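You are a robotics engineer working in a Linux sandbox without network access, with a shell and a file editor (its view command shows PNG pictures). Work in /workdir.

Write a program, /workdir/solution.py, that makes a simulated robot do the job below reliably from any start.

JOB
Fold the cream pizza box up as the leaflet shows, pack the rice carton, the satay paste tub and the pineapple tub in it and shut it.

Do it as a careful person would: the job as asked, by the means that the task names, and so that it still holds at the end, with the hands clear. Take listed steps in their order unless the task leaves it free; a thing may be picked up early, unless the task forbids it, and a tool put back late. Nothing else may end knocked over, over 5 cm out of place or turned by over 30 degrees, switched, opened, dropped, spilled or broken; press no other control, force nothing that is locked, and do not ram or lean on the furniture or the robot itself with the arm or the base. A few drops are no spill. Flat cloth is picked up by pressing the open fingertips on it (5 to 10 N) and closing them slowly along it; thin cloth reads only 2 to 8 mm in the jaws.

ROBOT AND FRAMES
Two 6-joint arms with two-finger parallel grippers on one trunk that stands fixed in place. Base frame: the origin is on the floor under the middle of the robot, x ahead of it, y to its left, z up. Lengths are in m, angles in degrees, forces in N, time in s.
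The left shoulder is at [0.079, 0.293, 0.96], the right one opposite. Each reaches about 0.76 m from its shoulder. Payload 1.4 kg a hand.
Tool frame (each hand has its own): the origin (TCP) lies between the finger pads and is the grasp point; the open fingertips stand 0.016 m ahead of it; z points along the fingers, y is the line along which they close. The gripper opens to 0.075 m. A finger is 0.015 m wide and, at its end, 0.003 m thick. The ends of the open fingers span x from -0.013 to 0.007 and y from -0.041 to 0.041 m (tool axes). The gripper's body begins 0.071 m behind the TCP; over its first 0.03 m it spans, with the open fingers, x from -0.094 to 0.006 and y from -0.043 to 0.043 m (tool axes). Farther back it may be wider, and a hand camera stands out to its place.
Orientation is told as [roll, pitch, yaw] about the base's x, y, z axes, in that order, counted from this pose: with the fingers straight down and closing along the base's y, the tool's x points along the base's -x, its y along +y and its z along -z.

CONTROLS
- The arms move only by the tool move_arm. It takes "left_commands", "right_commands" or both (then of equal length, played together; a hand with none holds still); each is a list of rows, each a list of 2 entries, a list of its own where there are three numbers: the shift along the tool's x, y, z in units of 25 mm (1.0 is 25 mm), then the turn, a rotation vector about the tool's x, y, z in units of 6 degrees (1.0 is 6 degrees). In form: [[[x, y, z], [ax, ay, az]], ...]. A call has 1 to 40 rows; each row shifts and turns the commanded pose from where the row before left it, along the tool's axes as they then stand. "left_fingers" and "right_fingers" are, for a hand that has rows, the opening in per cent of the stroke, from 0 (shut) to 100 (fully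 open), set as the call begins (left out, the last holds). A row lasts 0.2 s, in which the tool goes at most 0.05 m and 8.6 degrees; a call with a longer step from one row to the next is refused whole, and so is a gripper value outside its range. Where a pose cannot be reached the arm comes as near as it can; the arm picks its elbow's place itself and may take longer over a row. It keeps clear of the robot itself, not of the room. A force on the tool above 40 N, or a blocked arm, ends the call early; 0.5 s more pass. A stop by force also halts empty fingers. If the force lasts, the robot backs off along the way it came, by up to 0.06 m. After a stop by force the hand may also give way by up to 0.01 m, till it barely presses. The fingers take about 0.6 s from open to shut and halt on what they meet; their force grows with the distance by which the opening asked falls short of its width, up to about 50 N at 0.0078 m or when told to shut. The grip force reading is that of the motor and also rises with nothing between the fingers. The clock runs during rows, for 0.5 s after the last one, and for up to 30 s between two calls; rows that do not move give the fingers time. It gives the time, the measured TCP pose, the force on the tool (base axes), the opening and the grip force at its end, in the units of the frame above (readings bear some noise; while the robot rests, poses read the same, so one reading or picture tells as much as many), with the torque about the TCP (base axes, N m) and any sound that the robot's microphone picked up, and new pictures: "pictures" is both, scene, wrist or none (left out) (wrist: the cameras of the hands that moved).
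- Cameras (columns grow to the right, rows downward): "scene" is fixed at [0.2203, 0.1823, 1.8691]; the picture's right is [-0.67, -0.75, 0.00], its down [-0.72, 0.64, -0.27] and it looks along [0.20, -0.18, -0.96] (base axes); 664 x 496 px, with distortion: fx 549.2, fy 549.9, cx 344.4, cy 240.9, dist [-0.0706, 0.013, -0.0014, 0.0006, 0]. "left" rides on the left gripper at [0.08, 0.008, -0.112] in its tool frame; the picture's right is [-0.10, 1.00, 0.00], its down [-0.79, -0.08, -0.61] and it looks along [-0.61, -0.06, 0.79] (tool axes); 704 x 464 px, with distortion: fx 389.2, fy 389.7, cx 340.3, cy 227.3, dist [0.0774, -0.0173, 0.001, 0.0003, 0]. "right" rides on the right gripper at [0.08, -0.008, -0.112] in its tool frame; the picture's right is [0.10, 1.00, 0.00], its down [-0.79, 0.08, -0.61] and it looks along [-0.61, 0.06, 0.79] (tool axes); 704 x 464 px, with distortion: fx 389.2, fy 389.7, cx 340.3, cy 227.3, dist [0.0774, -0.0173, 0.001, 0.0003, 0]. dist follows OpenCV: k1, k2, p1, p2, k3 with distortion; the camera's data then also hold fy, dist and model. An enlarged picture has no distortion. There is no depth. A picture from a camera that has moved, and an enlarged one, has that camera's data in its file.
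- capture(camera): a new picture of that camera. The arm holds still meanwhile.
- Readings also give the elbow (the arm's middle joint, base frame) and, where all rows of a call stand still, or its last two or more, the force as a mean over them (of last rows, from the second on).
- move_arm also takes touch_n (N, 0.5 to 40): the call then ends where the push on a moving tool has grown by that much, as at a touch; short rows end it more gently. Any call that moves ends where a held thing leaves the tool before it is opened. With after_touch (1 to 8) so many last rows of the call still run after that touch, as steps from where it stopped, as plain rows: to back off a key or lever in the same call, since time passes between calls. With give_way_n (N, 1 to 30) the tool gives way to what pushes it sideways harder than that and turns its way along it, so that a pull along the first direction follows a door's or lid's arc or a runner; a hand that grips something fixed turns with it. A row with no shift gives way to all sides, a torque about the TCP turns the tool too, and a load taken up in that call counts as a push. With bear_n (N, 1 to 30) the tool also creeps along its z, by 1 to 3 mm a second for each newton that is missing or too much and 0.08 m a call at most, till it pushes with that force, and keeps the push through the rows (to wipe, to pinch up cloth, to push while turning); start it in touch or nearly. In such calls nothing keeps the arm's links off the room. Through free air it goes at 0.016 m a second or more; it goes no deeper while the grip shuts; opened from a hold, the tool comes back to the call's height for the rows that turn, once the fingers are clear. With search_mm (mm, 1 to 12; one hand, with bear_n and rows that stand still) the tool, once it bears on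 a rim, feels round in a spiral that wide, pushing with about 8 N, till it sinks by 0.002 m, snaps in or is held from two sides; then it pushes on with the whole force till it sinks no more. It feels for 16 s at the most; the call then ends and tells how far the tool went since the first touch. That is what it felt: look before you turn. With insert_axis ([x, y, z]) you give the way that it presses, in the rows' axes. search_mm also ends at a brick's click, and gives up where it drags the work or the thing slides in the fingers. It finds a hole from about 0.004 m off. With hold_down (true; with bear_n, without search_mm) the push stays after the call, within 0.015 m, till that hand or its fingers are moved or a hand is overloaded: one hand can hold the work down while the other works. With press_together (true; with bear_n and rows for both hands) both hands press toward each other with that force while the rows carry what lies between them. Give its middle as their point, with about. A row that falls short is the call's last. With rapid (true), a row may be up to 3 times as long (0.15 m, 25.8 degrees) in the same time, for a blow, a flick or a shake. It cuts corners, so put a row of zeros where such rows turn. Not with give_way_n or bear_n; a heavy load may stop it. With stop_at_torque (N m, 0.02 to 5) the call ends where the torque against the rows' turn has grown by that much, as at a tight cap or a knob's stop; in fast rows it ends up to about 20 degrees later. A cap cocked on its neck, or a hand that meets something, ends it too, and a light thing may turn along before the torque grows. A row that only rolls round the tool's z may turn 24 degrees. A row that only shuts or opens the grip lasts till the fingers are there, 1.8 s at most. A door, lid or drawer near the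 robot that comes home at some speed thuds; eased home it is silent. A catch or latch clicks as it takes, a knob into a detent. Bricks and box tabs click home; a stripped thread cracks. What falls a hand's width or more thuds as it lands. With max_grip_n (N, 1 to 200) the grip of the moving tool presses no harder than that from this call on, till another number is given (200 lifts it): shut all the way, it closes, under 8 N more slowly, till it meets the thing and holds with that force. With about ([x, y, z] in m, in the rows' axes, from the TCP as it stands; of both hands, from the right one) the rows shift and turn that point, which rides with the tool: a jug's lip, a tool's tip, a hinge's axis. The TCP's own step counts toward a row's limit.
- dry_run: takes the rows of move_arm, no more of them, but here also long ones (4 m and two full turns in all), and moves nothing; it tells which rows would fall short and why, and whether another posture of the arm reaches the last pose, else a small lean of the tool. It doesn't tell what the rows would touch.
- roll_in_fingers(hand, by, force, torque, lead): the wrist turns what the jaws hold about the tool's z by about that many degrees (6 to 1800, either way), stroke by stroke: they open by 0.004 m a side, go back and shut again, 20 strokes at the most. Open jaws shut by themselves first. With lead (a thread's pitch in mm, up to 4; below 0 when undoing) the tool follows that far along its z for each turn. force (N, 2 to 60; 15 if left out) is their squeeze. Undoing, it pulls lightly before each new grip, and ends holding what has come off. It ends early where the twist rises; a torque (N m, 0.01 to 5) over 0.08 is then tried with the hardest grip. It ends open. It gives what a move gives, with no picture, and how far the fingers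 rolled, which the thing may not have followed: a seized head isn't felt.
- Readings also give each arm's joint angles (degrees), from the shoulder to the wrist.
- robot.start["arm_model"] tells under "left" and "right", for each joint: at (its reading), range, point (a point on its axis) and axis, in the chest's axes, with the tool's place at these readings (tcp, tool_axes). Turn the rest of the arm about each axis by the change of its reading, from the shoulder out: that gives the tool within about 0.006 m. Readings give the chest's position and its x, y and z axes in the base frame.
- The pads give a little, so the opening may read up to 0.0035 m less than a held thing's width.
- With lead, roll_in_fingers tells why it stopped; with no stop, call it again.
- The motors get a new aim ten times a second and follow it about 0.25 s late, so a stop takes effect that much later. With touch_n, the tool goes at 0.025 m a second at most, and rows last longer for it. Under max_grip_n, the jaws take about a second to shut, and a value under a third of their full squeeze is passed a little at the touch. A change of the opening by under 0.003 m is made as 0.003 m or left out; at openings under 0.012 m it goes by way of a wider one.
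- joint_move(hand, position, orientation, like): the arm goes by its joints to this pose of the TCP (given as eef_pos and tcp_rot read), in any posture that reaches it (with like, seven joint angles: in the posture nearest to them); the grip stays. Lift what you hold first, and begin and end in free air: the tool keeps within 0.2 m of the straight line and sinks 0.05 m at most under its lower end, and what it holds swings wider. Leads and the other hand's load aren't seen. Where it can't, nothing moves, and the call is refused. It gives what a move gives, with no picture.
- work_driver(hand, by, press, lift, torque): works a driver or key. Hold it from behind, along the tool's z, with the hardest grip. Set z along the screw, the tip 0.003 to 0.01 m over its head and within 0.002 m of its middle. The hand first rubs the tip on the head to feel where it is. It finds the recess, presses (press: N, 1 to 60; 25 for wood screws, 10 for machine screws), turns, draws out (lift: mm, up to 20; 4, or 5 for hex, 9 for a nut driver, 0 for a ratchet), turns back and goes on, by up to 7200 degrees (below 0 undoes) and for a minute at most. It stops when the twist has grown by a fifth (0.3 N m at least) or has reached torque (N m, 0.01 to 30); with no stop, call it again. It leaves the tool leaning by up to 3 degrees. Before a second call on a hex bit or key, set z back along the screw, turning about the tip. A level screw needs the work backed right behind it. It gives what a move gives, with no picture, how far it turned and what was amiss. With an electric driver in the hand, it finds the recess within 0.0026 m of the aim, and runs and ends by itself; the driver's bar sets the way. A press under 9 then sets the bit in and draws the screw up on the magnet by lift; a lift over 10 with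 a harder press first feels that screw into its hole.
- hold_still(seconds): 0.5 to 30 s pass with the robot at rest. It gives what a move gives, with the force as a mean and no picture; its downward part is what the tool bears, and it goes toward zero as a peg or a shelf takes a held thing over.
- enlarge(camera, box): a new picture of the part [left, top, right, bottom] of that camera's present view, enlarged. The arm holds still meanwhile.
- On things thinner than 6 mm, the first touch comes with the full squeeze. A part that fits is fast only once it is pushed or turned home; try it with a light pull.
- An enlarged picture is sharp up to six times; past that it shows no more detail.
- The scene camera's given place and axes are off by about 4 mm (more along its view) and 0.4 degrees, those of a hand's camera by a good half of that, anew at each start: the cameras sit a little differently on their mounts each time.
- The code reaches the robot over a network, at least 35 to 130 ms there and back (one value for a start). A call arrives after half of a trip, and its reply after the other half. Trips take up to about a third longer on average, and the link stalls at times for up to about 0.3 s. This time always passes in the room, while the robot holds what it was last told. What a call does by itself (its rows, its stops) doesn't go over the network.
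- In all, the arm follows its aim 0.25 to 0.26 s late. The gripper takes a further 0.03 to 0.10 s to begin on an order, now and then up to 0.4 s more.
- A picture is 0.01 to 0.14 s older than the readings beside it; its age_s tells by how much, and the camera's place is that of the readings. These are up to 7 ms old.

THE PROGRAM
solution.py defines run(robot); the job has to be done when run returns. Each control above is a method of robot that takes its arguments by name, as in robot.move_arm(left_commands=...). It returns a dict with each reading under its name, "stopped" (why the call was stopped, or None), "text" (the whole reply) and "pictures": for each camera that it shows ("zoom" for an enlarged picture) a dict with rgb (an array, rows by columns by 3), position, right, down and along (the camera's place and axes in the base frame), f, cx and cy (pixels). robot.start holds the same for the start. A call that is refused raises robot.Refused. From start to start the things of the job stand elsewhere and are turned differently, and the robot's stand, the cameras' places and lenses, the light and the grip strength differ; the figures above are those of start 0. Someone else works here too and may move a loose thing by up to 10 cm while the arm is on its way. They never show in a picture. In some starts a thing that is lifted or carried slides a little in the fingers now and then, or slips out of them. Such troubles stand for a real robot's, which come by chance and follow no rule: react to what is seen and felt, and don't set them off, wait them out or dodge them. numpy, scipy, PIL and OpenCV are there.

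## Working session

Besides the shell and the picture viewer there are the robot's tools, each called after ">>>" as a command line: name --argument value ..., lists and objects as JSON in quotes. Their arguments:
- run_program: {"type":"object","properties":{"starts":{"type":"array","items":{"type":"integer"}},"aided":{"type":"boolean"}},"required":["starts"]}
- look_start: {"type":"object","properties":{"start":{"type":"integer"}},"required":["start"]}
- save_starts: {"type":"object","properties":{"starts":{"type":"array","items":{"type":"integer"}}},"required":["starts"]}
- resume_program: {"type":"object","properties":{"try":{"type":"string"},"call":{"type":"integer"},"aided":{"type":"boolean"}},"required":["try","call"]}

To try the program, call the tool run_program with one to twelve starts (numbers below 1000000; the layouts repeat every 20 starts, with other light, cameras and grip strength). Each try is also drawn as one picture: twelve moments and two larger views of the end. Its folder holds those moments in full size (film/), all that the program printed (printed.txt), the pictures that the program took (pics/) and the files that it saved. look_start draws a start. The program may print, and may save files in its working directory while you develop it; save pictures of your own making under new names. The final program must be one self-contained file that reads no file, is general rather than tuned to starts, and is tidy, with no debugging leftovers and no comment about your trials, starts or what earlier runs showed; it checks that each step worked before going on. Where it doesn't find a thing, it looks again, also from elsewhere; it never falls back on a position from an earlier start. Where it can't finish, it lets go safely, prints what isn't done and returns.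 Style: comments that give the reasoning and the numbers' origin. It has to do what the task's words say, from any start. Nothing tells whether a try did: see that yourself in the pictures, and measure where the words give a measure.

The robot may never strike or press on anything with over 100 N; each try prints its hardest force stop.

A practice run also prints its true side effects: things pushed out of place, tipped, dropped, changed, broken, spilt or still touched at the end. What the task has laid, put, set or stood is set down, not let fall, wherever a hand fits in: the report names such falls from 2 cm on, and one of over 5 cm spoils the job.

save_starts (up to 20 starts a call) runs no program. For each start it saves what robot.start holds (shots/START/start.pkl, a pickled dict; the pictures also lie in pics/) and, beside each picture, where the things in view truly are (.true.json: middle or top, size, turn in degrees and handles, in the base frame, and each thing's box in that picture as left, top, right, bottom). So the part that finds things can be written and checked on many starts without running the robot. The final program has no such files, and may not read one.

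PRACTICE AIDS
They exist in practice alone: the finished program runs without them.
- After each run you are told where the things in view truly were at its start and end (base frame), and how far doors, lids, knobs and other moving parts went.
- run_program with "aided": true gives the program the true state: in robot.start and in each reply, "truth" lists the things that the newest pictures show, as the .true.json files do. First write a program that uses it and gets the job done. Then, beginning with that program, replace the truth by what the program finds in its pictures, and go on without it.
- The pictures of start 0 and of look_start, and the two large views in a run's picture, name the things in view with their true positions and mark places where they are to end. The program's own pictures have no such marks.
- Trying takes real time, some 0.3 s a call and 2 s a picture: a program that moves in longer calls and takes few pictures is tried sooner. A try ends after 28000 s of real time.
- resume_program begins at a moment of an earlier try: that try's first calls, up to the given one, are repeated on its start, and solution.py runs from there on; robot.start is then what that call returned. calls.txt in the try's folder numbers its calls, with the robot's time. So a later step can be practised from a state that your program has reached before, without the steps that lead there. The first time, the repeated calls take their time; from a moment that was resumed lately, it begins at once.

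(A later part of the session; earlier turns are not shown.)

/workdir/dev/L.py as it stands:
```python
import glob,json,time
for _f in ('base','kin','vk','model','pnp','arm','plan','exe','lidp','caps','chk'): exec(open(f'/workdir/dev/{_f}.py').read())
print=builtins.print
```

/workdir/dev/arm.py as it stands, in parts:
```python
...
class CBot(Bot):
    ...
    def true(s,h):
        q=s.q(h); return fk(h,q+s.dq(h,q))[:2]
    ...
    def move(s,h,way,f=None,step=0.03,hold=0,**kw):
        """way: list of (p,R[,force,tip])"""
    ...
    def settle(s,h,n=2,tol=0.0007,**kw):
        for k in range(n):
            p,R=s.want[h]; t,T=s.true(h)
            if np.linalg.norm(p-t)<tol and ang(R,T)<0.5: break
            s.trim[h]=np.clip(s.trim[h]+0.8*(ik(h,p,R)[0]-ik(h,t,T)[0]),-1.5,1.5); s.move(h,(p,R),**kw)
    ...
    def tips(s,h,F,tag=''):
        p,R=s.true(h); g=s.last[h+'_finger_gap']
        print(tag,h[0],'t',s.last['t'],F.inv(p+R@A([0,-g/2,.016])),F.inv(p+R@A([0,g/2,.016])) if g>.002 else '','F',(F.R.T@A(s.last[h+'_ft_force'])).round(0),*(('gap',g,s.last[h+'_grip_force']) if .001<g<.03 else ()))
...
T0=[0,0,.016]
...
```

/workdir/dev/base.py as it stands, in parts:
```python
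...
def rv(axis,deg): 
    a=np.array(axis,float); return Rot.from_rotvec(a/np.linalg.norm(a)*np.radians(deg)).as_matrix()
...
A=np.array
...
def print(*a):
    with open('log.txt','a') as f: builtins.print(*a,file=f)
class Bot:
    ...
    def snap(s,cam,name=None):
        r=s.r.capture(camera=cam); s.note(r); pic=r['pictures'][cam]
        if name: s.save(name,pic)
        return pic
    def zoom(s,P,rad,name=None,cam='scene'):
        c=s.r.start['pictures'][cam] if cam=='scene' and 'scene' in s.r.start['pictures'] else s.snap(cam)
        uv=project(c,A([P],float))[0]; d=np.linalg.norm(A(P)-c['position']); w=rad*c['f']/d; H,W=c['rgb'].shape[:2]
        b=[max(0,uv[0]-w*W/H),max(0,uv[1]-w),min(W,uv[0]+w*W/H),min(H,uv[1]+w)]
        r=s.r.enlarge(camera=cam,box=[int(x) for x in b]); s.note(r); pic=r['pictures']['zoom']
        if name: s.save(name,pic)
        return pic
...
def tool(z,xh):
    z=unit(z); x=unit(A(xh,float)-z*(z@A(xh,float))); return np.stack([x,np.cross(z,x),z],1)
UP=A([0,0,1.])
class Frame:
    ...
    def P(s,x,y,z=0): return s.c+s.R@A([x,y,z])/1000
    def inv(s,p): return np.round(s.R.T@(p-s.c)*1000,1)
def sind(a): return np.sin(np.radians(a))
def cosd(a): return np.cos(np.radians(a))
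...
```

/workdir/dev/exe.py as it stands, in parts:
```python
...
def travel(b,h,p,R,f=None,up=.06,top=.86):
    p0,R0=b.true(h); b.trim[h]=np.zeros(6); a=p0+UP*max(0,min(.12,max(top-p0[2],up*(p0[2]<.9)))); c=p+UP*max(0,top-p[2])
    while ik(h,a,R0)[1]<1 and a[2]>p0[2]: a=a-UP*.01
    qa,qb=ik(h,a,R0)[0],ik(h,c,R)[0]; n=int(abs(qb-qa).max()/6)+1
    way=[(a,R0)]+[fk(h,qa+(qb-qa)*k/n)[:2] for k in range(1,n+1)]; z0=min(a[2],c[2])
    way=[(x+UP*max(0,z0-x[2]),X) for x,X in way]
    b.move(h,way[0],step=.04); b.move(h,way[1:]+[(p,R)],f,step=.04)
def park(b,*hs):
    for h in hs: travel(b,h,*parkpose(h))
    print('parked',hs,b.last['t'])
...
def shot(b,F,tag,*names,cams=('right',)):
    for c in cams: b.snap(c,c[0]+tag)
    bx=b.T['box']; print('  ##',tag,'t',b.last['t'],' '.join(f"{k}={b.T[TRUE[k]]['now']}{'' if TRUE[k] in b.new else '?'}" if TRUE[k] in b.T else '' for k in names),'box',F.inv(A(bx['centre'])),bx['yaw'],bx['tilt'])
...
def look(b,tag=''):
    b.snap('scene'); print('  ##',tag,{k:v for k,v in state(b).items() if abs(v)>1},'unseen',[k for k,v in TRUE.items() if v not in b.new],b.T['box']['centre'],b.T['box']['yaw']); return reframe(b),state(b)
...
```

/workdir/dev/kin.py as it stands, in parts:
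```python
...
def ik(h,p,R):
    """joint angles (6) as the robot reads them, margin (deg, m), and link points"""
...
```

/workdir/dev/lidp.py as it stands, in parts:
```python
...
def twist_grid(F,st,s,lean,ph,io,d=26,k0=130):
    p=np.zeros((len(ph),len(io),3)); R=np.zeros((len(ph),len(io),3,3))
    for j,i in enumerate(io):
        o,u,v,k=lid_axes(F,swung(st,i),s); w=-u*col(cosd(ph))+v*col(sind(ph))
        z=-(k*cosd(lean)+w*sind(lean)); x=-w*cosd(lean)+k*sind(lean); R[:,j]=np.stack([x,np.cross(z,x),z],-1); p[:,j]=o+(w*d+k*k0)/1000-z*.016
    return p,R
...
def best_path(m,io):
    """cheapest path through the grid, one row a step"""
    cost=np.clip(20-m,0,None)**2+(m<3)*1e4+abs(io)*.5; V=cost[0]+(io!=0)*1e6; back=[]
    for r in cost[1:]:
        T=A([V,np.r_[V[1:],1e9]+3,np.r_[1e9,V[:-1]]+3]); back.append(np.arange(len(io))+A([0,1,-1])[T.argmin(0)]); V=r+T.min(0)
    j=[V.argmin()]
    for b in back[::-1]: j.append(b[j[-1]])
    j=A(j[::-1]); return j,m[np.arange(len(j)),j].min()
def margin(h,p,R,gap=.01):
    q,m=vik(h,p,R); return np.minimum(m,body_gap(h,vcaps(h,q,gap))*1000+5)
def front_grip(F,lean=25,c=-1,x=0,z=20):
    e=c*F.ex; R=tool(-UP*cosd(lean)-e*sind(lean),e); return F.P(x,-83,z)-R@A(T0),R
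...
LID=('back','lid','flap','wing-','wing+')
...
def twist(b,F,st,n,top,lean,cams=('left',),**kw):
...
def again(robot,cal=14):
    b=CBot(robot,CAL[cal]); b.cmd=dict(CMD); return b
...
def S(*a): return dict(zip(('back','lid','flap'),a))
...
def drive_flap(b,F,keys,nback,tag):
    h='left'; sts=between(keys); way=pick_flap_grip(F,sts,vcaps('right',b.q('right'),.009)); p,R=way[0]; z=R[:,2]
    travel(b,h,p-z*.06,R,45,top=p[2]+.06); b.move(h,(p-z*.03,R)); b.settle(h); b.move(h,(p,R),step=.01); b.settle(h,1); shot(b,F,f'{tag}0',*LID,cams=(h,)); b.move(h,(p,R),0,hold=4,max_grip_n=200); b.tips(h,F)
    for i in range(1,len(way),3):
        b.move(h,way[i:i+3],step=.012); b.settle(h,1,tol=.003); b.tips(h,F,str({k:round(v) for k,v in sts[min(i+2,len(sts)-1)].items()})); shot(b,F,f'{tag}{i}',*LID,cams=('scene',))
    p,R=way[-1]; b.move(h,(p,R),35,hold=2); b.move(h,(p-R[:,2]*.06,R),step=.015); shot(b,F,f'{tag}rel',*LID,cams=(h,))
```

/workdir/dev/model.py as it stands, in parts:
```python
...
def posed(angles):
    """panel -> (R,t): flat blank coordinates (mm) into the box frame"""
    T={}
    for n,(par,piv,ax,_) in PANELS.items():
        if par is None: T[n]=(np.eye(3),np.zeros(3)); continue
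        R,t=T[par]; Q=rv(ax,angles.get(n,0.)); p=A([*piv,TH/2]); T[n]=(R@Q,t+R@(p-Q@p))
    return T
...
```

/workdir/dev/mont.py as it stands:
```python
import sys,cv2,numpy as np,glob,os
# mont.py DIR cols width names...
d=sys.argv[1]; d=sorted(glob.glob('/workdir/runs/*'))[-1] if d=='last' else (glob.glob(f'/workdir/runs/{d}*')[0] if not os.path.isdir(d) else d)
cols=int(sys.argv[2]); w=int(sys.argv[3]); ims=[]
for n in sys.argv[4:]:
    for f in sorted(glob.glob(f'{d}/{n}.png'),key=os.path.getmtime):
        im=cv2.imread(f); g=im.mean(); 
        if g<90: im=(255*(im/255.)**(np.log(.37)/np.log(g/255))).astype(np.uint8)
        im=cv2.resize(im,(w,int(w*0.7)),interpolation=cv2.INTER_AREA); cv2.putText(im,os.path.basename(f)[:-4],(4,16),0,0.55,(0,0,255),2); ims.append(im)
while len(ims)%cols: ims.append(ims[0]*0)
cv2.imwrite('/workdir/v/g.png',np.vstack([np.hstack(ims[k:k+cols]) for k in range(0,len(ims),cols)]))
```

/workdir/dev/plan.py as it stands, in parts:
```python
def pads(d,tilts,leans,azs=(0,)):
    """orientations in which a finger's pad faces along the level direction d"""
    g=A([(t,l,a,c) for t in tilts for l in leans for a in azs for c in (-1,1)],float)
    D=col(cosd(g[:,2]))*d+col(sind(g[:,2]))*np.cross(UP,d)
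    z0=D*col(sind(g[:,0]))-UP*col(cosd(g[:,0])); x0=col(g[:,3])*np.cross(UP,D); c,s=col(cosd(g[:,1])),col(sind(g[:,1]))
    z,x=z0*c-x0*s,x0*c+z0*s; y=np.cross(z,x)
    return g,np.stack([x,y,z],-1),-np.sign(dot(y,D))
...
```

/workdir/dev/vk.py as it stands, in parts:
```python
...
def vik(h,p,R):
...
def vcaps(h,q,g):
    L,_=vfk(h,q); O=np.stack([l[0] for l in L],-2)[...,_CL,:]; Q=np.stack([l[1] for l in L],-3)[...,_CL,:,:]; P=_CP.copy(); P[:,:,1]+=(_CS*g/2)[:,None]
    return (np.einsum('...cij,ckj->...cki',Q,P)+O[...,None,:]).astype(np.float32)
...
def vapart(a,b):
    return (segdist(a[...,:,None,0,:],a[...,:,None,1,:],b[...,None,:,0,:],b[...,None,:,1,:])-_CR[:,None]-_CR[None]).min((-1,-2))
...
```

View /workdir/runs/054_start14/film.png

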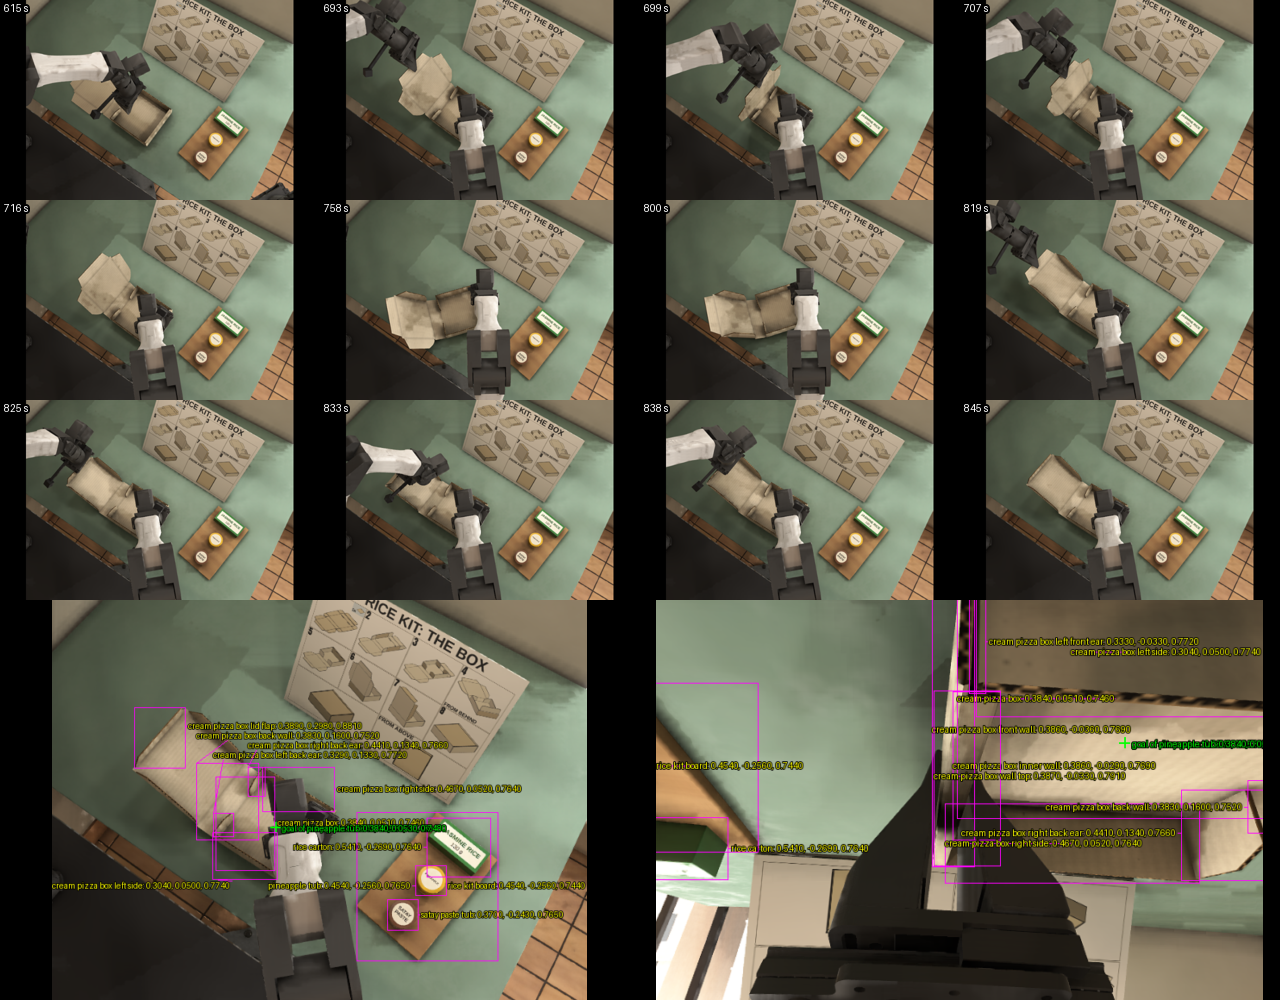

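```bash
cd /workdir
dev/at 054 844.8; python3 - <<'EOF'
import json,glob
t=json.load(open(glob.glob('/workdir/shots/14/pics/*scene*.true.json')[0]))
t=t['things'] if isinstance(t,dict) else t
for x in t:
    if 'pizza' not in x['name'] or 'inside' in x['name']: print(x)
EOF
cat >> dev/lidp.py <<'EOF'
def grasp(P,az,lean):
    e=A([cosd(az),sind(az),0]); R=tool(-UP*cosd(lean)-e*sind(lean),e); return P-R@A(T0),R
def pack(b,F,name,spot,azs,tipz=13):
    h='right'; c=A(b.T[name]['centre']); P=A([c[0],c[1],.749+tipz/1000]); best=None
    for lean in (25,32):
        put=grasp(F.P(*spot,3+tipz),F.yaw+180,lean)
        for az in azs:
            get=grasp(P,az,lean); m=min(ik(h,*get)[1],ik(h,*put)[1],ik(h,get[0]+UP*.08,get[1])[1],25)-lean*.1-abs(ik(h,*get)[0][5])*.02
            if best is None or m>best[0]: best=m,get,put,az,lean
    m,(p,R),(q,Q),az,lean=best; print('pack',name,round(m),az,lean)
    travel(b,h,p+UP*.06,R,100); b.move(h,(p+UP*.035,R)); b.settle(h); b.move(h,(p,R),step=.01); b.settle(h,1); b.move(h,(p,R),0,hold=4,max_grip_n=15); b.tips(h,F); g=b.last['right_finger_gap']; print('gap',g)
    travel(b,h,q+UP*.07,Q,top=.85); b.move(h,(q+UP*.05,Q)); b.settle(h); b.move(h,(q+UP*.004,Q),step=.01); b.settle(h,1); b.move(h,(q,Q,-UP*2,T0),step=.004); b.tips(h,F)
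    b.move(h,(q,Q),(g+.008)/.075*100,hold=2); b.move(h,(q+UP*.07,Q),step=.015); b.snap('right','r'+name[:4]); print('   placed',F.inv(A(b.T[name]['centre'])),b.T[name]['yaw'],'box',b.T['box']['centre'],b.T['box']['yaw'])
def lid_pose(i): bk=min(90,np.interp(i,[41,115],[13,90])); return {'back':bk,'lid':i-bk}
def shut(b,F,st):
    g,R,_=pads(F.ey,(45,),(0,)); Rr=R[np.argmin(R[:,:,0]@F.ex)]; g,R,_=pads(-F.ey,(45,),(0,)); Rl=R[np.argmin(R[:,:,0]@F.ex)]
    r=lambda y,z,fy=0,fz=0:(F.P(-10,y,z)-Rr@A(T0),Rr,F.R@A([0,fy,fz]),A(T0))
    def l(i,N=None,away=0):
        Q,t=posed(lid_pose(i))['lid']; k=np.interp(i,[75,125],[152,115]); n=F.R@Q[:,2]; lean=np.interp(i,[41,80],[11*np.tan(np.radians(22)),0])
        return F.P(*(Q@[15,131.5+k,-2-lean-away]+t))-Rl@A(T0),Rl,n*(np.interp(i,[41,100,160],[.3,1.8,2.5]) if N is None else N),A(T0)
    print('margins',[round(ik('left',*l(i)[:2])[1]) for i in (41,90,130,180)],round(ik('right',*r(-83,48)[:2])[1]))
    travel(b,'right',*r(-83,80)[:2],0); b.move('right',r(-83,56)); b.settle('right'); b.move('right',[r(-83,48),r(-83,48,0,-7)],step=.005); b.tips('right',F)
    i0=st['back']+st['lid']; p,R=l(i0,0,10)[:2]; travel(b,'left',p-R[:,2]*.06,R,0); b.move('left',(p,R)); b.settle('left',1)
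    for a,c in ((i0,70),(70,100),(100,120),(120,130),(130,140),(140,150),(150,161)):
        b.move('left',[l(i) for i in np.linspace(a,c,5)[1:]],step=.012); b.tips('left',F,str(c)); shot(b,F,f'shut{c}',*LID,cams=('right',))
    b.move('right',r(-83,51),step=.01); b.move('right',[r(-78,51,1.5),r(-71,51,3.5)],step=.005); b.tips('right',F); shot(b,F,'push',*LID,cams=('right',))
    for c in (165,169,173):
        b.move('left',l(c,3),step=.005); b.tips('left',F,str(c)); shot(b,F,f'shut{c}',*LID,cams=('right',))
    b.move('right',[r(-85,54),r(-120,90)],step=.01); shot(b,F,'off',*LID,cams=('right',))
    for N in (4,8,12):
        b.move('left',l(180,N),step=.008); b.tips('left',F,f'N{N}'); shot(b,F,f'down{N}',*LID,cams=('right',))
    b.move('left',[l(180,0),l(180,0,40)],step=.005); shot(b,F,'free',*LID,cams=('right',)); park(b,'left','right'); b.r.hold_still(seconds=20)
EOF
cat > dev/e29.py <<'EOF'
def run(robot):
    b=again(robot); F,st=look(b); p,R=front_grip(F); b.move('right',(p,R)); b.move('right',(p,R),40,hold=2); b.move('right',(p+UP*.06,R)); park(b,'right'); F,st=look(b)
    y=b.T['rice carton']['yaw']
    pack(b,F,'rice carton',(0,38),(y,y+180)); F,st=look(b)
    pack(b,F,'pineapple tub',(34,-32),range(0,360,15)); F,st=look(b)
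    pack(b,F,'satay paste tub',(-34,-32),range(0,360,15)); park(b,'right'); F,st=look(b); b.zoom(F.P(0,60,0),.2,'zpacked')
    shut(b,F,{'back':12.6,'lid':28.5}); look(b); b.zoom(F.P(0,0,0),.15,'zend')
EOF
dev/mk e29
```

```text
054_start14 844.8 670 844.8 s move_arm

{'name': 'rice carton', 'centre': [0.541, -0.269, 0.764], 'size': [0.11, 0.05, 0.03], 'yaw': -99.0, 'tilt': 0, 'foot_top_z': [0.749, 0.779]}
{'name': 'cream pizza box inside', 'top': [0.385, 0.038, 0.743], 'size': [0.136, 0.136], 'yaw': -4.0}
{'name': 'satay paste tub', 'centre': [0.37, -0.243, 0.765], 'size': [0.052, 0.052, 0.033], 'yaw': -99.0, 'tilt': 0, 'foot_top_z': [0.749, 0.782], 'box': [416, 371, 454, 409]}
{'name': 'pineapple tub', 'centre': [0.454, -0.256, 0.765], 'size': [0.052, 0.052, 0.033], 'yaw': -99.0, 'tilt': 0, 'foot_top_z': [0.749, 0.782]}
{'name': 'rice kit board', 'centre': [0.454, -0.256, 0.744], 'size': [0.15, 0.25, 0.009], 'yaw': -99.0, 'tilt': 0, 'foot_top_z': [0.74, 0.749], 'box': [378, 263, 485, 432]}
```

>>> resume_program --try "054_start14" --call 670 --aided true

```text
start 14: the program ran to its end; ended at 1025 s after 122 calls; force stops 0; side effects: none; picture: runs/055_start14/film.png
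truly, at the start (base frame, m): cream pizza box middle [0.385, 0.036, 0.742], turned -4.0 degrees; rice carton middle [0.541, -0.269, 0.764], turned -99.0 degrees; cream pizza box inside top [0.385, 0.038, 0.743], turned -4.0 degrees; satay paste tub middle [0.37, -0.243, 0.765], turned -99.0 degrees; pineapple tub middle [0.454, -0.256, 0.765], turned -99.0 degrees; cream pizza box left side middle [0.281, 0.043, 0.742], turned to -0.0 degrees (shut 90.0, open 0.0); cream pizza box left back ear middle [0.288, 0.151, 0.742], turned to -0.0 degrees (shut 90.0, open 0.0); rice kit board middle [0.454, -0.256, 0.744], turned -99.0 degrees; cream pizza box back wall middle [0.392, 0.145, 0.742], turned to -0.0 degrees (shut 90.0, open 0.0); cream pizza box inner wall middle [0.374, -0.124, 0.742], turned to 0.0 degrees (shut 90.0, open 0.0); cream pizza box wall top middle [0.376, -0.099, 0.742], turned to 0.0 degrees (shut 90.0, open 0.0); cream pizza box left front ear middle [0.274, -0.069, 0.742], turned to -0.0 degrees (shut 90.0, open 0.0); cream pizza box front wall middle [0.377, -0.073, 0.742], turned to -0.0 degrees (shut 90.0, open 0.0); cream pizza box right side middle [0.489, 0.029, 0.742], turned to -0.0 degrees (shut 90.0, open 0.0); cream pizza box left lid wing middle [0.305, 0.258, 0.741], turned to 0.0 degrees (shut 90.0, open 0.0); cream pizza box right back ear middle [0.496, 0.137, 0.742], turned to -0.0 degrees (shut 90.0, open 0.0)
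truly, at the end (base frame, m): cream pizza box middle [0.389, 0.053, 0.741], turned 0.0 degrees; rice carton middle [0.388, 0.083, 0.758], turned -179.0 degrees; cream pizza box inside top [0.389, 0.055, 0.743], turned 0.0 degrees; satay paste tub middle [0.354, 0.019, 0.759], turned -115.0 degrees; pineapple tub middle [0.423, 0.017, 0.759], turned -100.0 degrees; cream pizza box lid flap middle [0.391, 0.287, 0.885], turned to 68.0 degrees (shut 90.0, open 0.0); cream pizza box left lid wing middle [0.312, 0.23, 0.823], turned to 85.5 degrees (shut 90.0, open 0.0); cream pizza box lid middle [0.39, 0.24, 0.809], turned to 37.3 degrees (shut 90.0, open 0.0); cream pizza box right lid wing middle [0.468, 0.228, 0.823], turned to 86.8 degrees (shut 90.0, open 0.0); rice kit board middle [0.454, -0.256, 0.744], turned -99.0 degrees; cream pizza box left back ear middle [0.333, 0.136, 0.764], turned to 92.0 degrees (shut 90.0, open 0.0); cream pizza box back wall middle [0.39, 0.162, 0.745], turned to 9.8 degrees (shut 90.0, open 0.0); cream pizza box right back ear middle [0.446, 0.134, 0.764], turned to 93.0 degrees (shut 90.0, open 0.0)
truly, parts that move: cream pizza box left side turns from 90 (shut) to 0 (open) degrees: -0 at the start, -0 to 90 on the way, 89 at the end; cream pizza box left back ear turns from 90 (shut) to 0 (open) degrees: -0 at the start, -0 to 113.2 on the way, 92 at the end; cream pizza box back wall turns from 90 (shut) to 0 (open) degrees: -0 at the start, -0 to 35.9 on the way, 9.8 at the end; cream pizza box inner wall turns from 90 (shut) to 0 (open) degrees: 0 at the start, 0 to 91 on the way, 90.5 at the end; cream pizza box wall top turns from 90 (shut) to 0 (open) degrees: 0 at the start, 0 to 89.9 on the way, 88.5 at the end; cream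 pizza box left front ear turns from 90 (shut) to 0 (open) degrees: -0 at the start, -0 to 89.6 on the way, 89.6 at the end; cream pizza box front wall turns from 90 (shut) to 0 (open) degrees: -0 at the start, -0 to 90.1 on the way, 89.3 at the end; cream pizza box right side turns from 90 (shut) to 0 (open) degrees: -0 at the start, -0 to 89.2 on the way, 89 at the end
```

```bash
cd /workdir; dev/lg | cut -c1-260 | sed "s/'front.*'inner': [0-9.]*,//" | head -150
```

```text
  ##  { 'back': 12.6, 'flap': 68.0, 'side-': 89.9, 'side+': 89.1, 'fear-': 89.6, 'fear+': 89.6, 'bear-': 91.6, 'bear+': 92.6} unseen ['lid', 'wing-', 'wing+']
parked ('right',) 853.1
  ##  { 'back': 10.2, 'lid': 27.9, 'flap': 67.9, 'side-': 89.9, 'side+': 89.1, 'fear-': 89.6, 'fear+': 89.6, 'bear-': 91.6, 'bear+': 92.6, 'wing-': 86.9, 'win
pack rice carton 19 -99.0 32
 r t 869.1 [ 179.2 -325.6   20.9] [ 129.9 -318.1   20.6] F [2. 0. 1.]
gap 0.0499
 r t 882.1 [ 0.  12.3 19.1] [-0.1 62.2 18.7] F [-0. -1.  2.]
   placed [ 0. 36. 18.] -180.0 box [0.387, 0.053, 0.741] 0.0
  ##  { 'back': 10.2, 'lid': 27.9, 'flap': 67.9, 'side-': 89.9, 'side+': 89.1, 'fear-': 89.6, 'fear+': 89.6, 'bear-': 91.6, 'bear+': 92.6, 'wing-': 86.9, 'win
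pack pineapple tub 22 180 25
 r t 898.2 [  66.3 -334.6   20.3] [  66.1 -283.8   20.4] F [1. 0. 0.]
gap 0.0508
 r t 908.9 [ 32.6 -60.   16.4] [32.9 -9.2 16.1] F [-1. -1.  2.]
   placed [ 34. -35.  19.] -99.0 box [0.387, 0.053, 0.741] 0.0
  ##  { 'back': 10.2, 'lid': 27.9, 'flap': 67.9, 'side-': 89.9, 'side+': 89.1, 'fear-': 89.6, 'fear+': 89.6, 'bear-': 91.6, 'bear+': 92.6, 'wing-': 86.9, 'win
pack satay paste tub 22 195 25
 r t 924.0 [ -12.  -320.7   20. ] [ -25.2 -271.7   20.2] F [-1. -0.  0.]
gap 0.0508
 r t 934.2 [-35.4 -59.9  16.5] [-35.3  -9.1  16.2] F [-0. -1.  2.]
   placed [-34. -35.  19.] -114.0 box [0.387, 0.053, 0.741] 0.0
parked ('right',) 942.7
  ##  { 'back': 10.2, 'lid': 27.9, 'flap': 67.9, 'side-': 89.9, 'side+': 89.1, 'fear-': 89.6, 'fear+': 89.6, 'bear-': 91.6, 'bear+': 92.6, 'wing-': 86.9, 'win
margins [19, 29, 45, 47] 47
 r t 953.8 [-11.  -84.8  45. ]  F [ 1. -1.  7.]
70 l t 963.2 [ 19.6 186.  180.7]  F [ 0.  0. -0.]
  ## shut70 t 963.2 back=10.2? lid=40.0 flap=67.9 wing-=86.8 wing+=86.6 box [0. 0. 1.] 0.0 0
100 l t 966.2 [ 21.   85.7 189.8]  F [1. 2. 3.]
  ## shut100 t 966.2 back=10.2? lid=68.7 flap=71.2 wing-=86.8 wing+=86.6 box [0. 0. 1.] 0.0 0
120 l t 968.4 [ 25.8  33.8 170.6]  F [ 0. -1.  2.]
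  ## shut120 t 968.4 back=10.2? lid=79.1 flap=86.0 wing-=86.9 wing+=86.6 box [0. 0. 1.] 0.0 0
130 l t 970.0 [ 26.8  18.4 159. ]  F [0. 1. 4.]
  ## shut130 t 970.0 back=10.2? lid=79.5 flap=92.7 wing-=86.9 wing+=86.6 box [0. 0. 1.] 0.0 0
140 l t 971.5 [ 28.6   3.3 154.1]  F [-1.  0.  6.]
  ## shut140 t 971.5 back=10.2? lid=78.8 flap=87.0 wing-=86.8 wing+=86.5 box [0. 0. 1.] 0.0 0
150 l t 973.1 [ 31.5  -6.6 151.3]  F [-2.  3. 11.]
  ## shut150 t 973.1 back=10.2? lid=78.7 flap=86.3 wing-=86.8 wing+=86.3 box [0. 0. 1.] 0.0 0
161 l t 974.7 [ 34.1 -17.7 149.1]  F [-3.  5. 17.]
  ## shut161 t 974.7 back=10.2? lid=78.4 flap=89.9 wing-=85.6 wing+=86.1 box [0. 0. 1.] 0.0 0
 r t 977.9 [-11.7 -58.6  57.7]  F [ 0. -0. -1.]
  ## push t 977.9 back=10.2? lid=78.0 flap=90.1 wing-=85.6 wing+=86.3 box [0. 0. 1.] 0.0 0
165 l t 979.4 [ 35.4 -34.  142.9]  F [-1. -1. 18.]
  ## shut165 t 979.4 back=10.2? lid=77.6 flap=100.4 wing-=85.5 wing+=86.4 box [ 0. -1.  1.] 0.0 0
169 l t 980.6 [ 36.7 -33.7 141.9]  F [-2.  2. 22.]
  ## shut169 t 980.6 back=10.2? lid=77.7 flap=100.6 wing-=85.4 wing+=86.6 box [0. 0. 1.] 0.0 0
173 l t 981.8 [ 37.3 -35.  141.7]  F [-5.  3. 24.]
  ## shut173 t 981.8 back=10.2? lid=77.7 flap=100.2 wing-=85.4 wing+=87.0 box [1. 0. 1.] 0.0 0
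  ## off t 984.2 back=10.2? lid=77.7 flap=100.2 wing-=85.4 wing+=87.8 box [1. 0. 1.] 0.0 0
N4 l t 985.6 [ 38.8 -37.1 137.2]  F [-6.  5. 26.]
  ## down4 t 985.6 back=10.2? lid=77.7 flap=98.6 wing-=85.3 wing+=88.2 box [1. 0. 1.] 0.0 0
N8 l t 987.0 [ 37.2 -36.8 134.8]  F [-3.  4. 33.]
  ## down8 t 987.0 back=10.2? lid=77.7 flap=98.5 wing-=85.3 wing+=88.5 box [1. 0. 1.] 0.0 0
N12 l t 988.4 [ 37.6 -36.5 133.3]  F [-6.  3. 37.]
  ## down12 t 988.4 back=10.2? lid=77.7 flap=98.9 wing-=85.2 wing+=88.6 box [2. 0. 1.] 0.0 0
  ## free t 993.4 back=10.2? lid=77.9 flap=99.8 wing-=85.3 wing+=89.3 box [2. 0. 1.] -1.0 0
parked ('left', 'right') 1004.3
  ##  { 'back': 9.8, 'lid': 37.3, 'flap': 68.0, 'side-': 89.0, 'side+': 89.0, 'fear-': 89.6, 'fear+': 89.6, 'bear-': 92.0, 'bear+': 93.0, 'wing-': 85.5, 'wing
```

```bash
cd /workdir; python3 dev/mont.py last 3 600 rshut100 rshut120 rshut130 rshut150 rshut169 rfree
```

```text
(no output)
```

View /workdir/v/g.png

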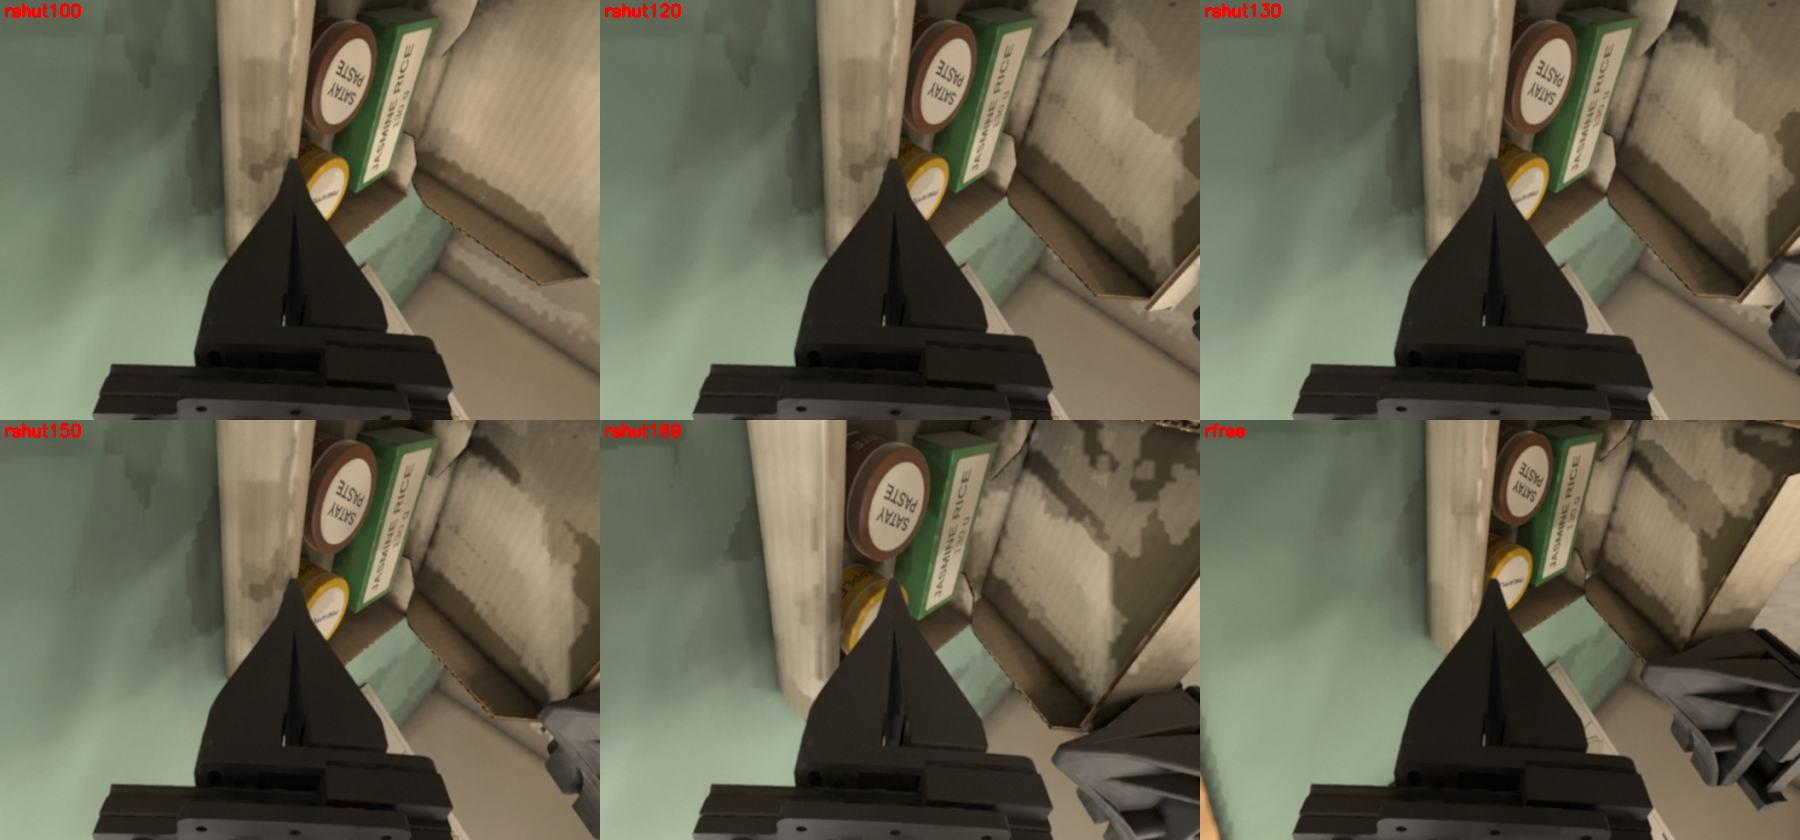

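```bash
cd /workdir
cat >> dev/lidp.py <<'EOF'
def tilted(F,a):
    G=Frame(F.c,F.yaw); Q=rv(F.ex,a); piv=F.P(0,-88,0); G.c=piv+Q@(F.c-piv); G.R=Q@F.R; G.ey=G.R[:,1]; return G
def front_grip(F,lean=25,c=-1,x=0,z=20):
    e=c*F.ex; R=tool(-F.R[:,2]*cosd(lean)-e*sind(lean),e); return F.P(x,-83,z)-R@A(T0),R
EOF
cat > /tmp/a.py <<'EOF'
exec(open('/workdir/dev/L.py').read())
exec(open('/workdir/dev/vk.py').read()); exec(open('/workdir/dev/plan.py').read())
ph=np.linspace(0,168,15); io=np.arange(-12,25,6); st={'back':30,'lid':11}
for tl in (15,25,35):
 print('tilt',tl)
 for c in ((.35,.03),(.35,.12),(.35,.2),(.40,.03),(.40,.12),(.40,.2),(.46,.03),(.46,.12)):
    o=[]
    for yaw in range(10,91,10):
        F=tilted(Frame(c,yaw),tl); ms=[]; pr,Rr=front_grip(F,30,x=-20); qr,mr=vik('right',pr,Rr); d=1
        for s in (1,-1):
            p,R=twist_grid(F,st,s,30,ph,io,d=29,k0=133); j,m=best_path(margin('left',p,R),io); ms.append(m); i=np.arange(len(j)); d=min(d,vapart(vcaps('left',vik('left',p[i,j],R[i,j])[0],.003),vcaps('right',qr,.009)).min())
        o.append(f'{yaw}:{ms[0]:.0f}/{ms[1]:.0f}|{mr:.0f},{d*1000:.0f}' if max(ms)>4 else '.')
    print('  ',c,' '.join(o))
EOF
python3 /tmp/a.py
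```

```text
tilt 15
   (0.35, 0.03) . . 30:5/2|49,146 40:15/20|56,130 50:18/19|65,115 60:13/9|56,110 . . .
   (0.35, 0.12) . . . . 50:10/3|50,134 60:15/13|38,127 70:2/7|25,115 . .
   (0.35, 0.2) . . . . . 60:5/2|18,99 70:10/10|6,89 80:2/6|-7,77 .
   (0.4, 0.03) . . 30:-1/13|61,146 40:13/20|62,125 50:19/18|50,104 60:20/17|37,107 70:18/-10|24,86 . .
   (0.4, 0.12) . . . . 50:10/9|34,127 60:19/18|21,105 70:19/14|8,99 . .
   (0.4, 0.2) . . . . . 60:7/2|3,124 70:14/18|-10,125 80:13/12|-23,99 90:-0/4|-36,71
   (0.46, 0.03) . 20:-30/6|62,125 30:-18/18|52,148 40:7/18|40,125 50:19/18|28,97 60:18/21|15,94 70:18/10|2,90 80:20/-11|-11,57 90:9/-30|-23,16
   (0.46, 0.12) . . . 40:-9/8|25,150 50:7/19|13,127 60:19/19|0,113 70:19/19|-13,101 80:20/9|-26,71 90:12/-6|-38,18
tilt 25
   (0.35, 0.03) . 20:-20/7|40,176 30:-6/14|49,179 40:5/15|59,159 50:13/9|55,138 60:15/-1|46,113 70:10/-13|30,83 . .
   (0.35, 0.12) . . . 40:-6/8|61,183 50:2/10|47,163 60:7/5|31,141 70:10/-1|15,112 80:7/-9|-0,106 .
   (0.35, 0.2) . . . . . 60:-2/5|13,168 . 80:5/-1|-18,125 .
   (0.4, 0.03) . . 30:-15/12|62,161 40:0/16|58,156 50:12/13|42,129 60:15/4|26,96 70:14/-10|11,68 80:7/-34|-4,65 .
   (0.4, 0.12) . . . 40:-11/11|44,180 50:-0/15|29,159 60:9/12|13,134 70:15/4|-2,128 80:13/-6|-18,80 90:6/-20|-33,30
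   (0.4, 0.2) . . . . 50:-11/7|12,164 60:-2/13|-3,172 70:5/9|-19,145 80:11/3|-34,97 90:12/-4|-50,42
   (0.46, 0.03) . . 30:-30/7|50,143 40:-11/13|35,133 50:6/13|19,124 60:13/8|3,99 70:13/-7|-12,74 80:8/-30|-27,40 .
   (0.46, 0.12) . . . 40:-33/9|23,144 50:-6/15|7,146 60:7/15|-8,149 70:14/9|-24,98 80:15/-4|-40,47 90:10/-23|-54,5
tilt 35
   (0.35, 0.03) . . . . . . . . .
   (0.35, 0.12) . . . . . . . . .
   (0.35, 0.2) . . . . . . . . .
   (0.4, 0.03) . . . . . . . . .
   (0.4, 0.12) . . . . . . . . .
   (0.4, 0.2) . . . . . . . . .
   (0.46, 0.03) . . . . . . . . .
   (0.46, 0.12) . . . . . . . . .
```

```bash
cd /workdir; python3 - <<'EOF'
s=open('dev/lidp.py').read()
s=s.replace("def lid_pose(i): bk=min(90,np.interp(i,[41,115],[13,90])); return {'back':bk,'lid':i-bk}","def lid_pose(i): bk=np.interp(i,[20,45,125],[10,22,90]); return {'back':bk,'lid':i-bk}")
s=s.replace("k=np.interp(i,[75,125],[152,115]); n=F.R@Q[:,2]; lean=np.interp(i,[41,80],[11*np.tan(np.radians(22)),0])","k=np.interp(i,[45,85,130],[151,132,142]); n=F.R@Q[:,2]; lean=(163-k)*np.tan(np.radians(max(0,63-i)))")
s=s.replace("Q@[15,131.5+k","Q@[40,131.5+k").replace("F.P(-10,y,z)-Rr","F.P(-30,y,z)-Rr")
s=s.replace("shot(b,F,f'shut{c}',*LID,cams=('right',))\n    b.move('right',r(-83,51)","shot(b,F,f'shut{c}',*LID,cams=('right',))\n        if np.linalg.norm(b.last['left_ft_force'])>12: raise SystemError('jam')\n    b.move('right',r(-83,51)")
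s+='''
def carry(b,F,G,t0=0,t1=0,N=0):
    n=int(max(abs(G.yaw-F.yaw)/6,np.linalg.norm(G.c-F.c)/.015,abs(t1-t0)/4))+1
    b.move('right',[front_grip(tilted(Frame(F.c+(G.c-F.c)*k/n,F.yaw+(G.yaw-F.yaw)*k/n),t0+(t1-t0)*k/n),z=21) for k in range(n+1)]); b.settle('right'); b.move('right',(*front_grip(tilted(G,t1)),-UP*N,T0))
def tframe(b,tl):
    bx=b.T['box']; G=tilted(Frame(bx['centre'],bx['yaw']),tl); print('tilt',bx['tilt'],'z',bx['centre'][2],G.P(0,0,1.5)[2]); G.c=G.c+A(bx['centre'])-G.P(0,0,1.5); return G
'''
open('dev/lidp.py','w').write(s)
EOF
dev/at 052 677.9; cat > dev/e30.py <<'EOF'
def both(b,tag=''):
    b.snap('right'); return look(b,tag)
def run(robot):
    b=again(robot); F,st=both(b); G=Frame((.40,.04),55)
    carry(b,F,G,0,15,6); F,st=both(b); st.setdefault('lid',11.5)
    twist(b,tframe(b,15),st,'wing+',168,30,d=29,k0=133); park(b,'left'); F,st=both(b)
    twist(b,tframe(b,15),st,'wing-',168,30,d=29,k0=133); park(b,'left'); F,st=both(b); b.zoom(F.P(0,60,0),.25,'zwings')
    carry(b,G,Frame((.385,.05),0),15,0,8); F,st=both(b)
    drive_flap(b,F,[S(st['back'],st['lid'],st['flap']),S(18,6,50),S(14,6,132),S(22,10,70)],0,'flap'); park(b,'left'); F,st=both(b); b.zoom(F.P(0,60,0),.25,'zflap')
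    p,R=front_grip(F); b.move('right',(p,R)); b.move('right',(p,R),40,hold=2); b.move('right',(p+UP*.06,R)); park(b,'right'); F,st=look(b)
    y=b.T['rice carton']['yaw']
    pack(b,F,'rice carton',(0,38),(y,y+180)); F,st=look(b)
    pack(b,F,'pineapple tub',(34,-32),range(0,360,15)); F,st=look(b)
    pack(b,F,'satay paste tub',(-34,-32),range(0,360,15)); park(b,'right'); F,st=look(b); b.zoom(F.P(0,60,0),.2,'zpacked')
    shut(b,F,st); look(b); b.zoom(F.P(0,0,0),.15,'zend')
EOF
dev/mk e30
```

```text
052_start14 677.9 513 677.9 s move_arm
```

>>> resume_program --try "052_start14" --call 513 --aided true

```text
start 14: the program ran to its end; ended at 984 s after 242 calls; force stops 0; side effects: none; picture: runs/056_start14/film.png
truly, at the start (base frame, m): cream pizza box middle [0.385, 0.036, 0.742], turned -4.0 degrees; rice carton middle [0.541, -0.269, 0.764], turned -99.0 degrees; cream pizza box inside top [0.385, 0.038, 0.743], turned -4.0 degrees; satay paste tub middle [0.37, -0.243, 0.765], turned -99.0 degrees; pineapple tub middle [0.454, -0.256, 0.765], turned -99.0 degrees; cream pizza box left side middle [0.281, 0.043, 0.742], turned to -0.0 degrees (shut 90.0, open 0.0); cream pizza box left back ear middle [0.288, 0.151, 0.742], turned to -0.0 degrees (shut 90.0, open 0.0); rice kit board middle [0.454, -0.256, 0.744], turned -99.0 degrees; cream pizza box back wall middle [0.392, 0.145, 0.742], turned to -0.0 degrees (shut 90.0, open 0.0); cream pizza box inner wall middle [0.374, -0.124, 0.742], turned to 0.0 degrees (shut 90.0, open 0.0); cream pizza box wall top middle [0.376, -0.099, 0.742], turned to 0.0 degrees (shut 90.0, open 0.0); cream pizza box left front ear middle [0.274, -0.069, 0.742], turned to -0.0 degrees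 (shut 90.0, open 0.0); cream pizza box front wall middle [0.377, -0.073, 0.742], turned to -0.0 degrees (shut 90.0, open 0.0); cream pizza box right side middle [0.489, 0.029, 0.742], turned to -0.0 degrees (shut 90.0, open 0.0); cream pizza box left lid wing middle [0.305, 0.258, 0.741], turned to 0.0 degrees (shut 90.0, open 0.0); cream pizza box right back ear middle [0.496, 0.137, 0.742], turned to -0.0 degrees (shut 90.0, open 0.0)
truly, at the end (base frame, m): cream pizza box middle [0.399, 0.054, 0.741], turned 10.0 degrees; rice carton middle [0.392, 0.089, 0.758], turned -170.0 degrees; cream pizza box inside top [0.398, 0.056, 0.743], turned 10.0 degrees; satay paste tub middle [0.371, 0.013, 0.759], turned -104.0 degrees; pineapple tub middle [0.438, 0.027, 0.759], turned -88.0 degrees; cream pizza box lid middle [0.382, 0.146, 0.856], turned to 53.0 degrees (shut 90.0, open 0.0); cream pizza box lid flap middle [0.388, 0.113, 0.948], turned to 26.7 degrees (shut 90.0, open 0.0); cream pizza box left lid wing middle [0.309, 0.115, 0.854], turned to 87.0 degrees (shut 90.0, open 0.0); rice kit board middle [0.454, -0.256, 0.744], turned -99.0 degrees; cream pizza box right lid wing middle [0.462, 0.142, 0.854], turned to 88.6 degrees (shut 90.0, open 0.0); cream pizza box back wall middle [0.381, 0.153, 0.759], turned to 52.2 degrees (shut 90.0, open 0.0); cream pizza box left back ear middle [0.329, 0.127, 0.764], turned to 88.7 degrees (shut 90.0, open 0.0); cream pizza box right back ear middle [0.44, 0.147, 0.764], turned to 87.6 degrees (shut 90.0, open 0.0); cream pizza box left side middle [0.318, 0.04, 0.764], turned to 89.8 degrees (shut 90.0, open 0.0)
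truly, parts that move: cream pizza box left side turns from 90 (shut) to 0 (open) degrees: -0 at the start, -0 to 90 on the way, 89.8 at the end; cream pizza box left back ear turns from 90 (shut) to 0 (open) degrees: -0 at the start, -0 to 91.7 on the way, 88.7 at the end; cream pizza box back wall turns from 90 (shut) to 0 (open) degrees: -0 at the start, -0 to 90.6 on the way, 52.2 at the end; cream pizza box inner wall turns from 90 (shut) to 0 (open) degrees: 0 at the start, 0 to 91 on the way, 90.4 at the end; cream pizza box wall top turns from 90 (shut) to 0 (open) degrees: 0 at the start, 0 to 89.9 on the way, 88.6 at the end; cream pizza box left front ear turns from 90 (shut) to 0 (open) degrees: -0 at the start, -0 to 89.6 on the way, 89.6 at the end; cream pizza box front wall turns from 90 (shut) to 0 (open) degrees: -0 at the start, -0 to 89.8 on the way, 89.4 at the end; cream pizza box right side turns from 90 (shut) to 0 (open) degrees: -0 at the start, -0 to 89.2 on the way, 89.1 at the end
```

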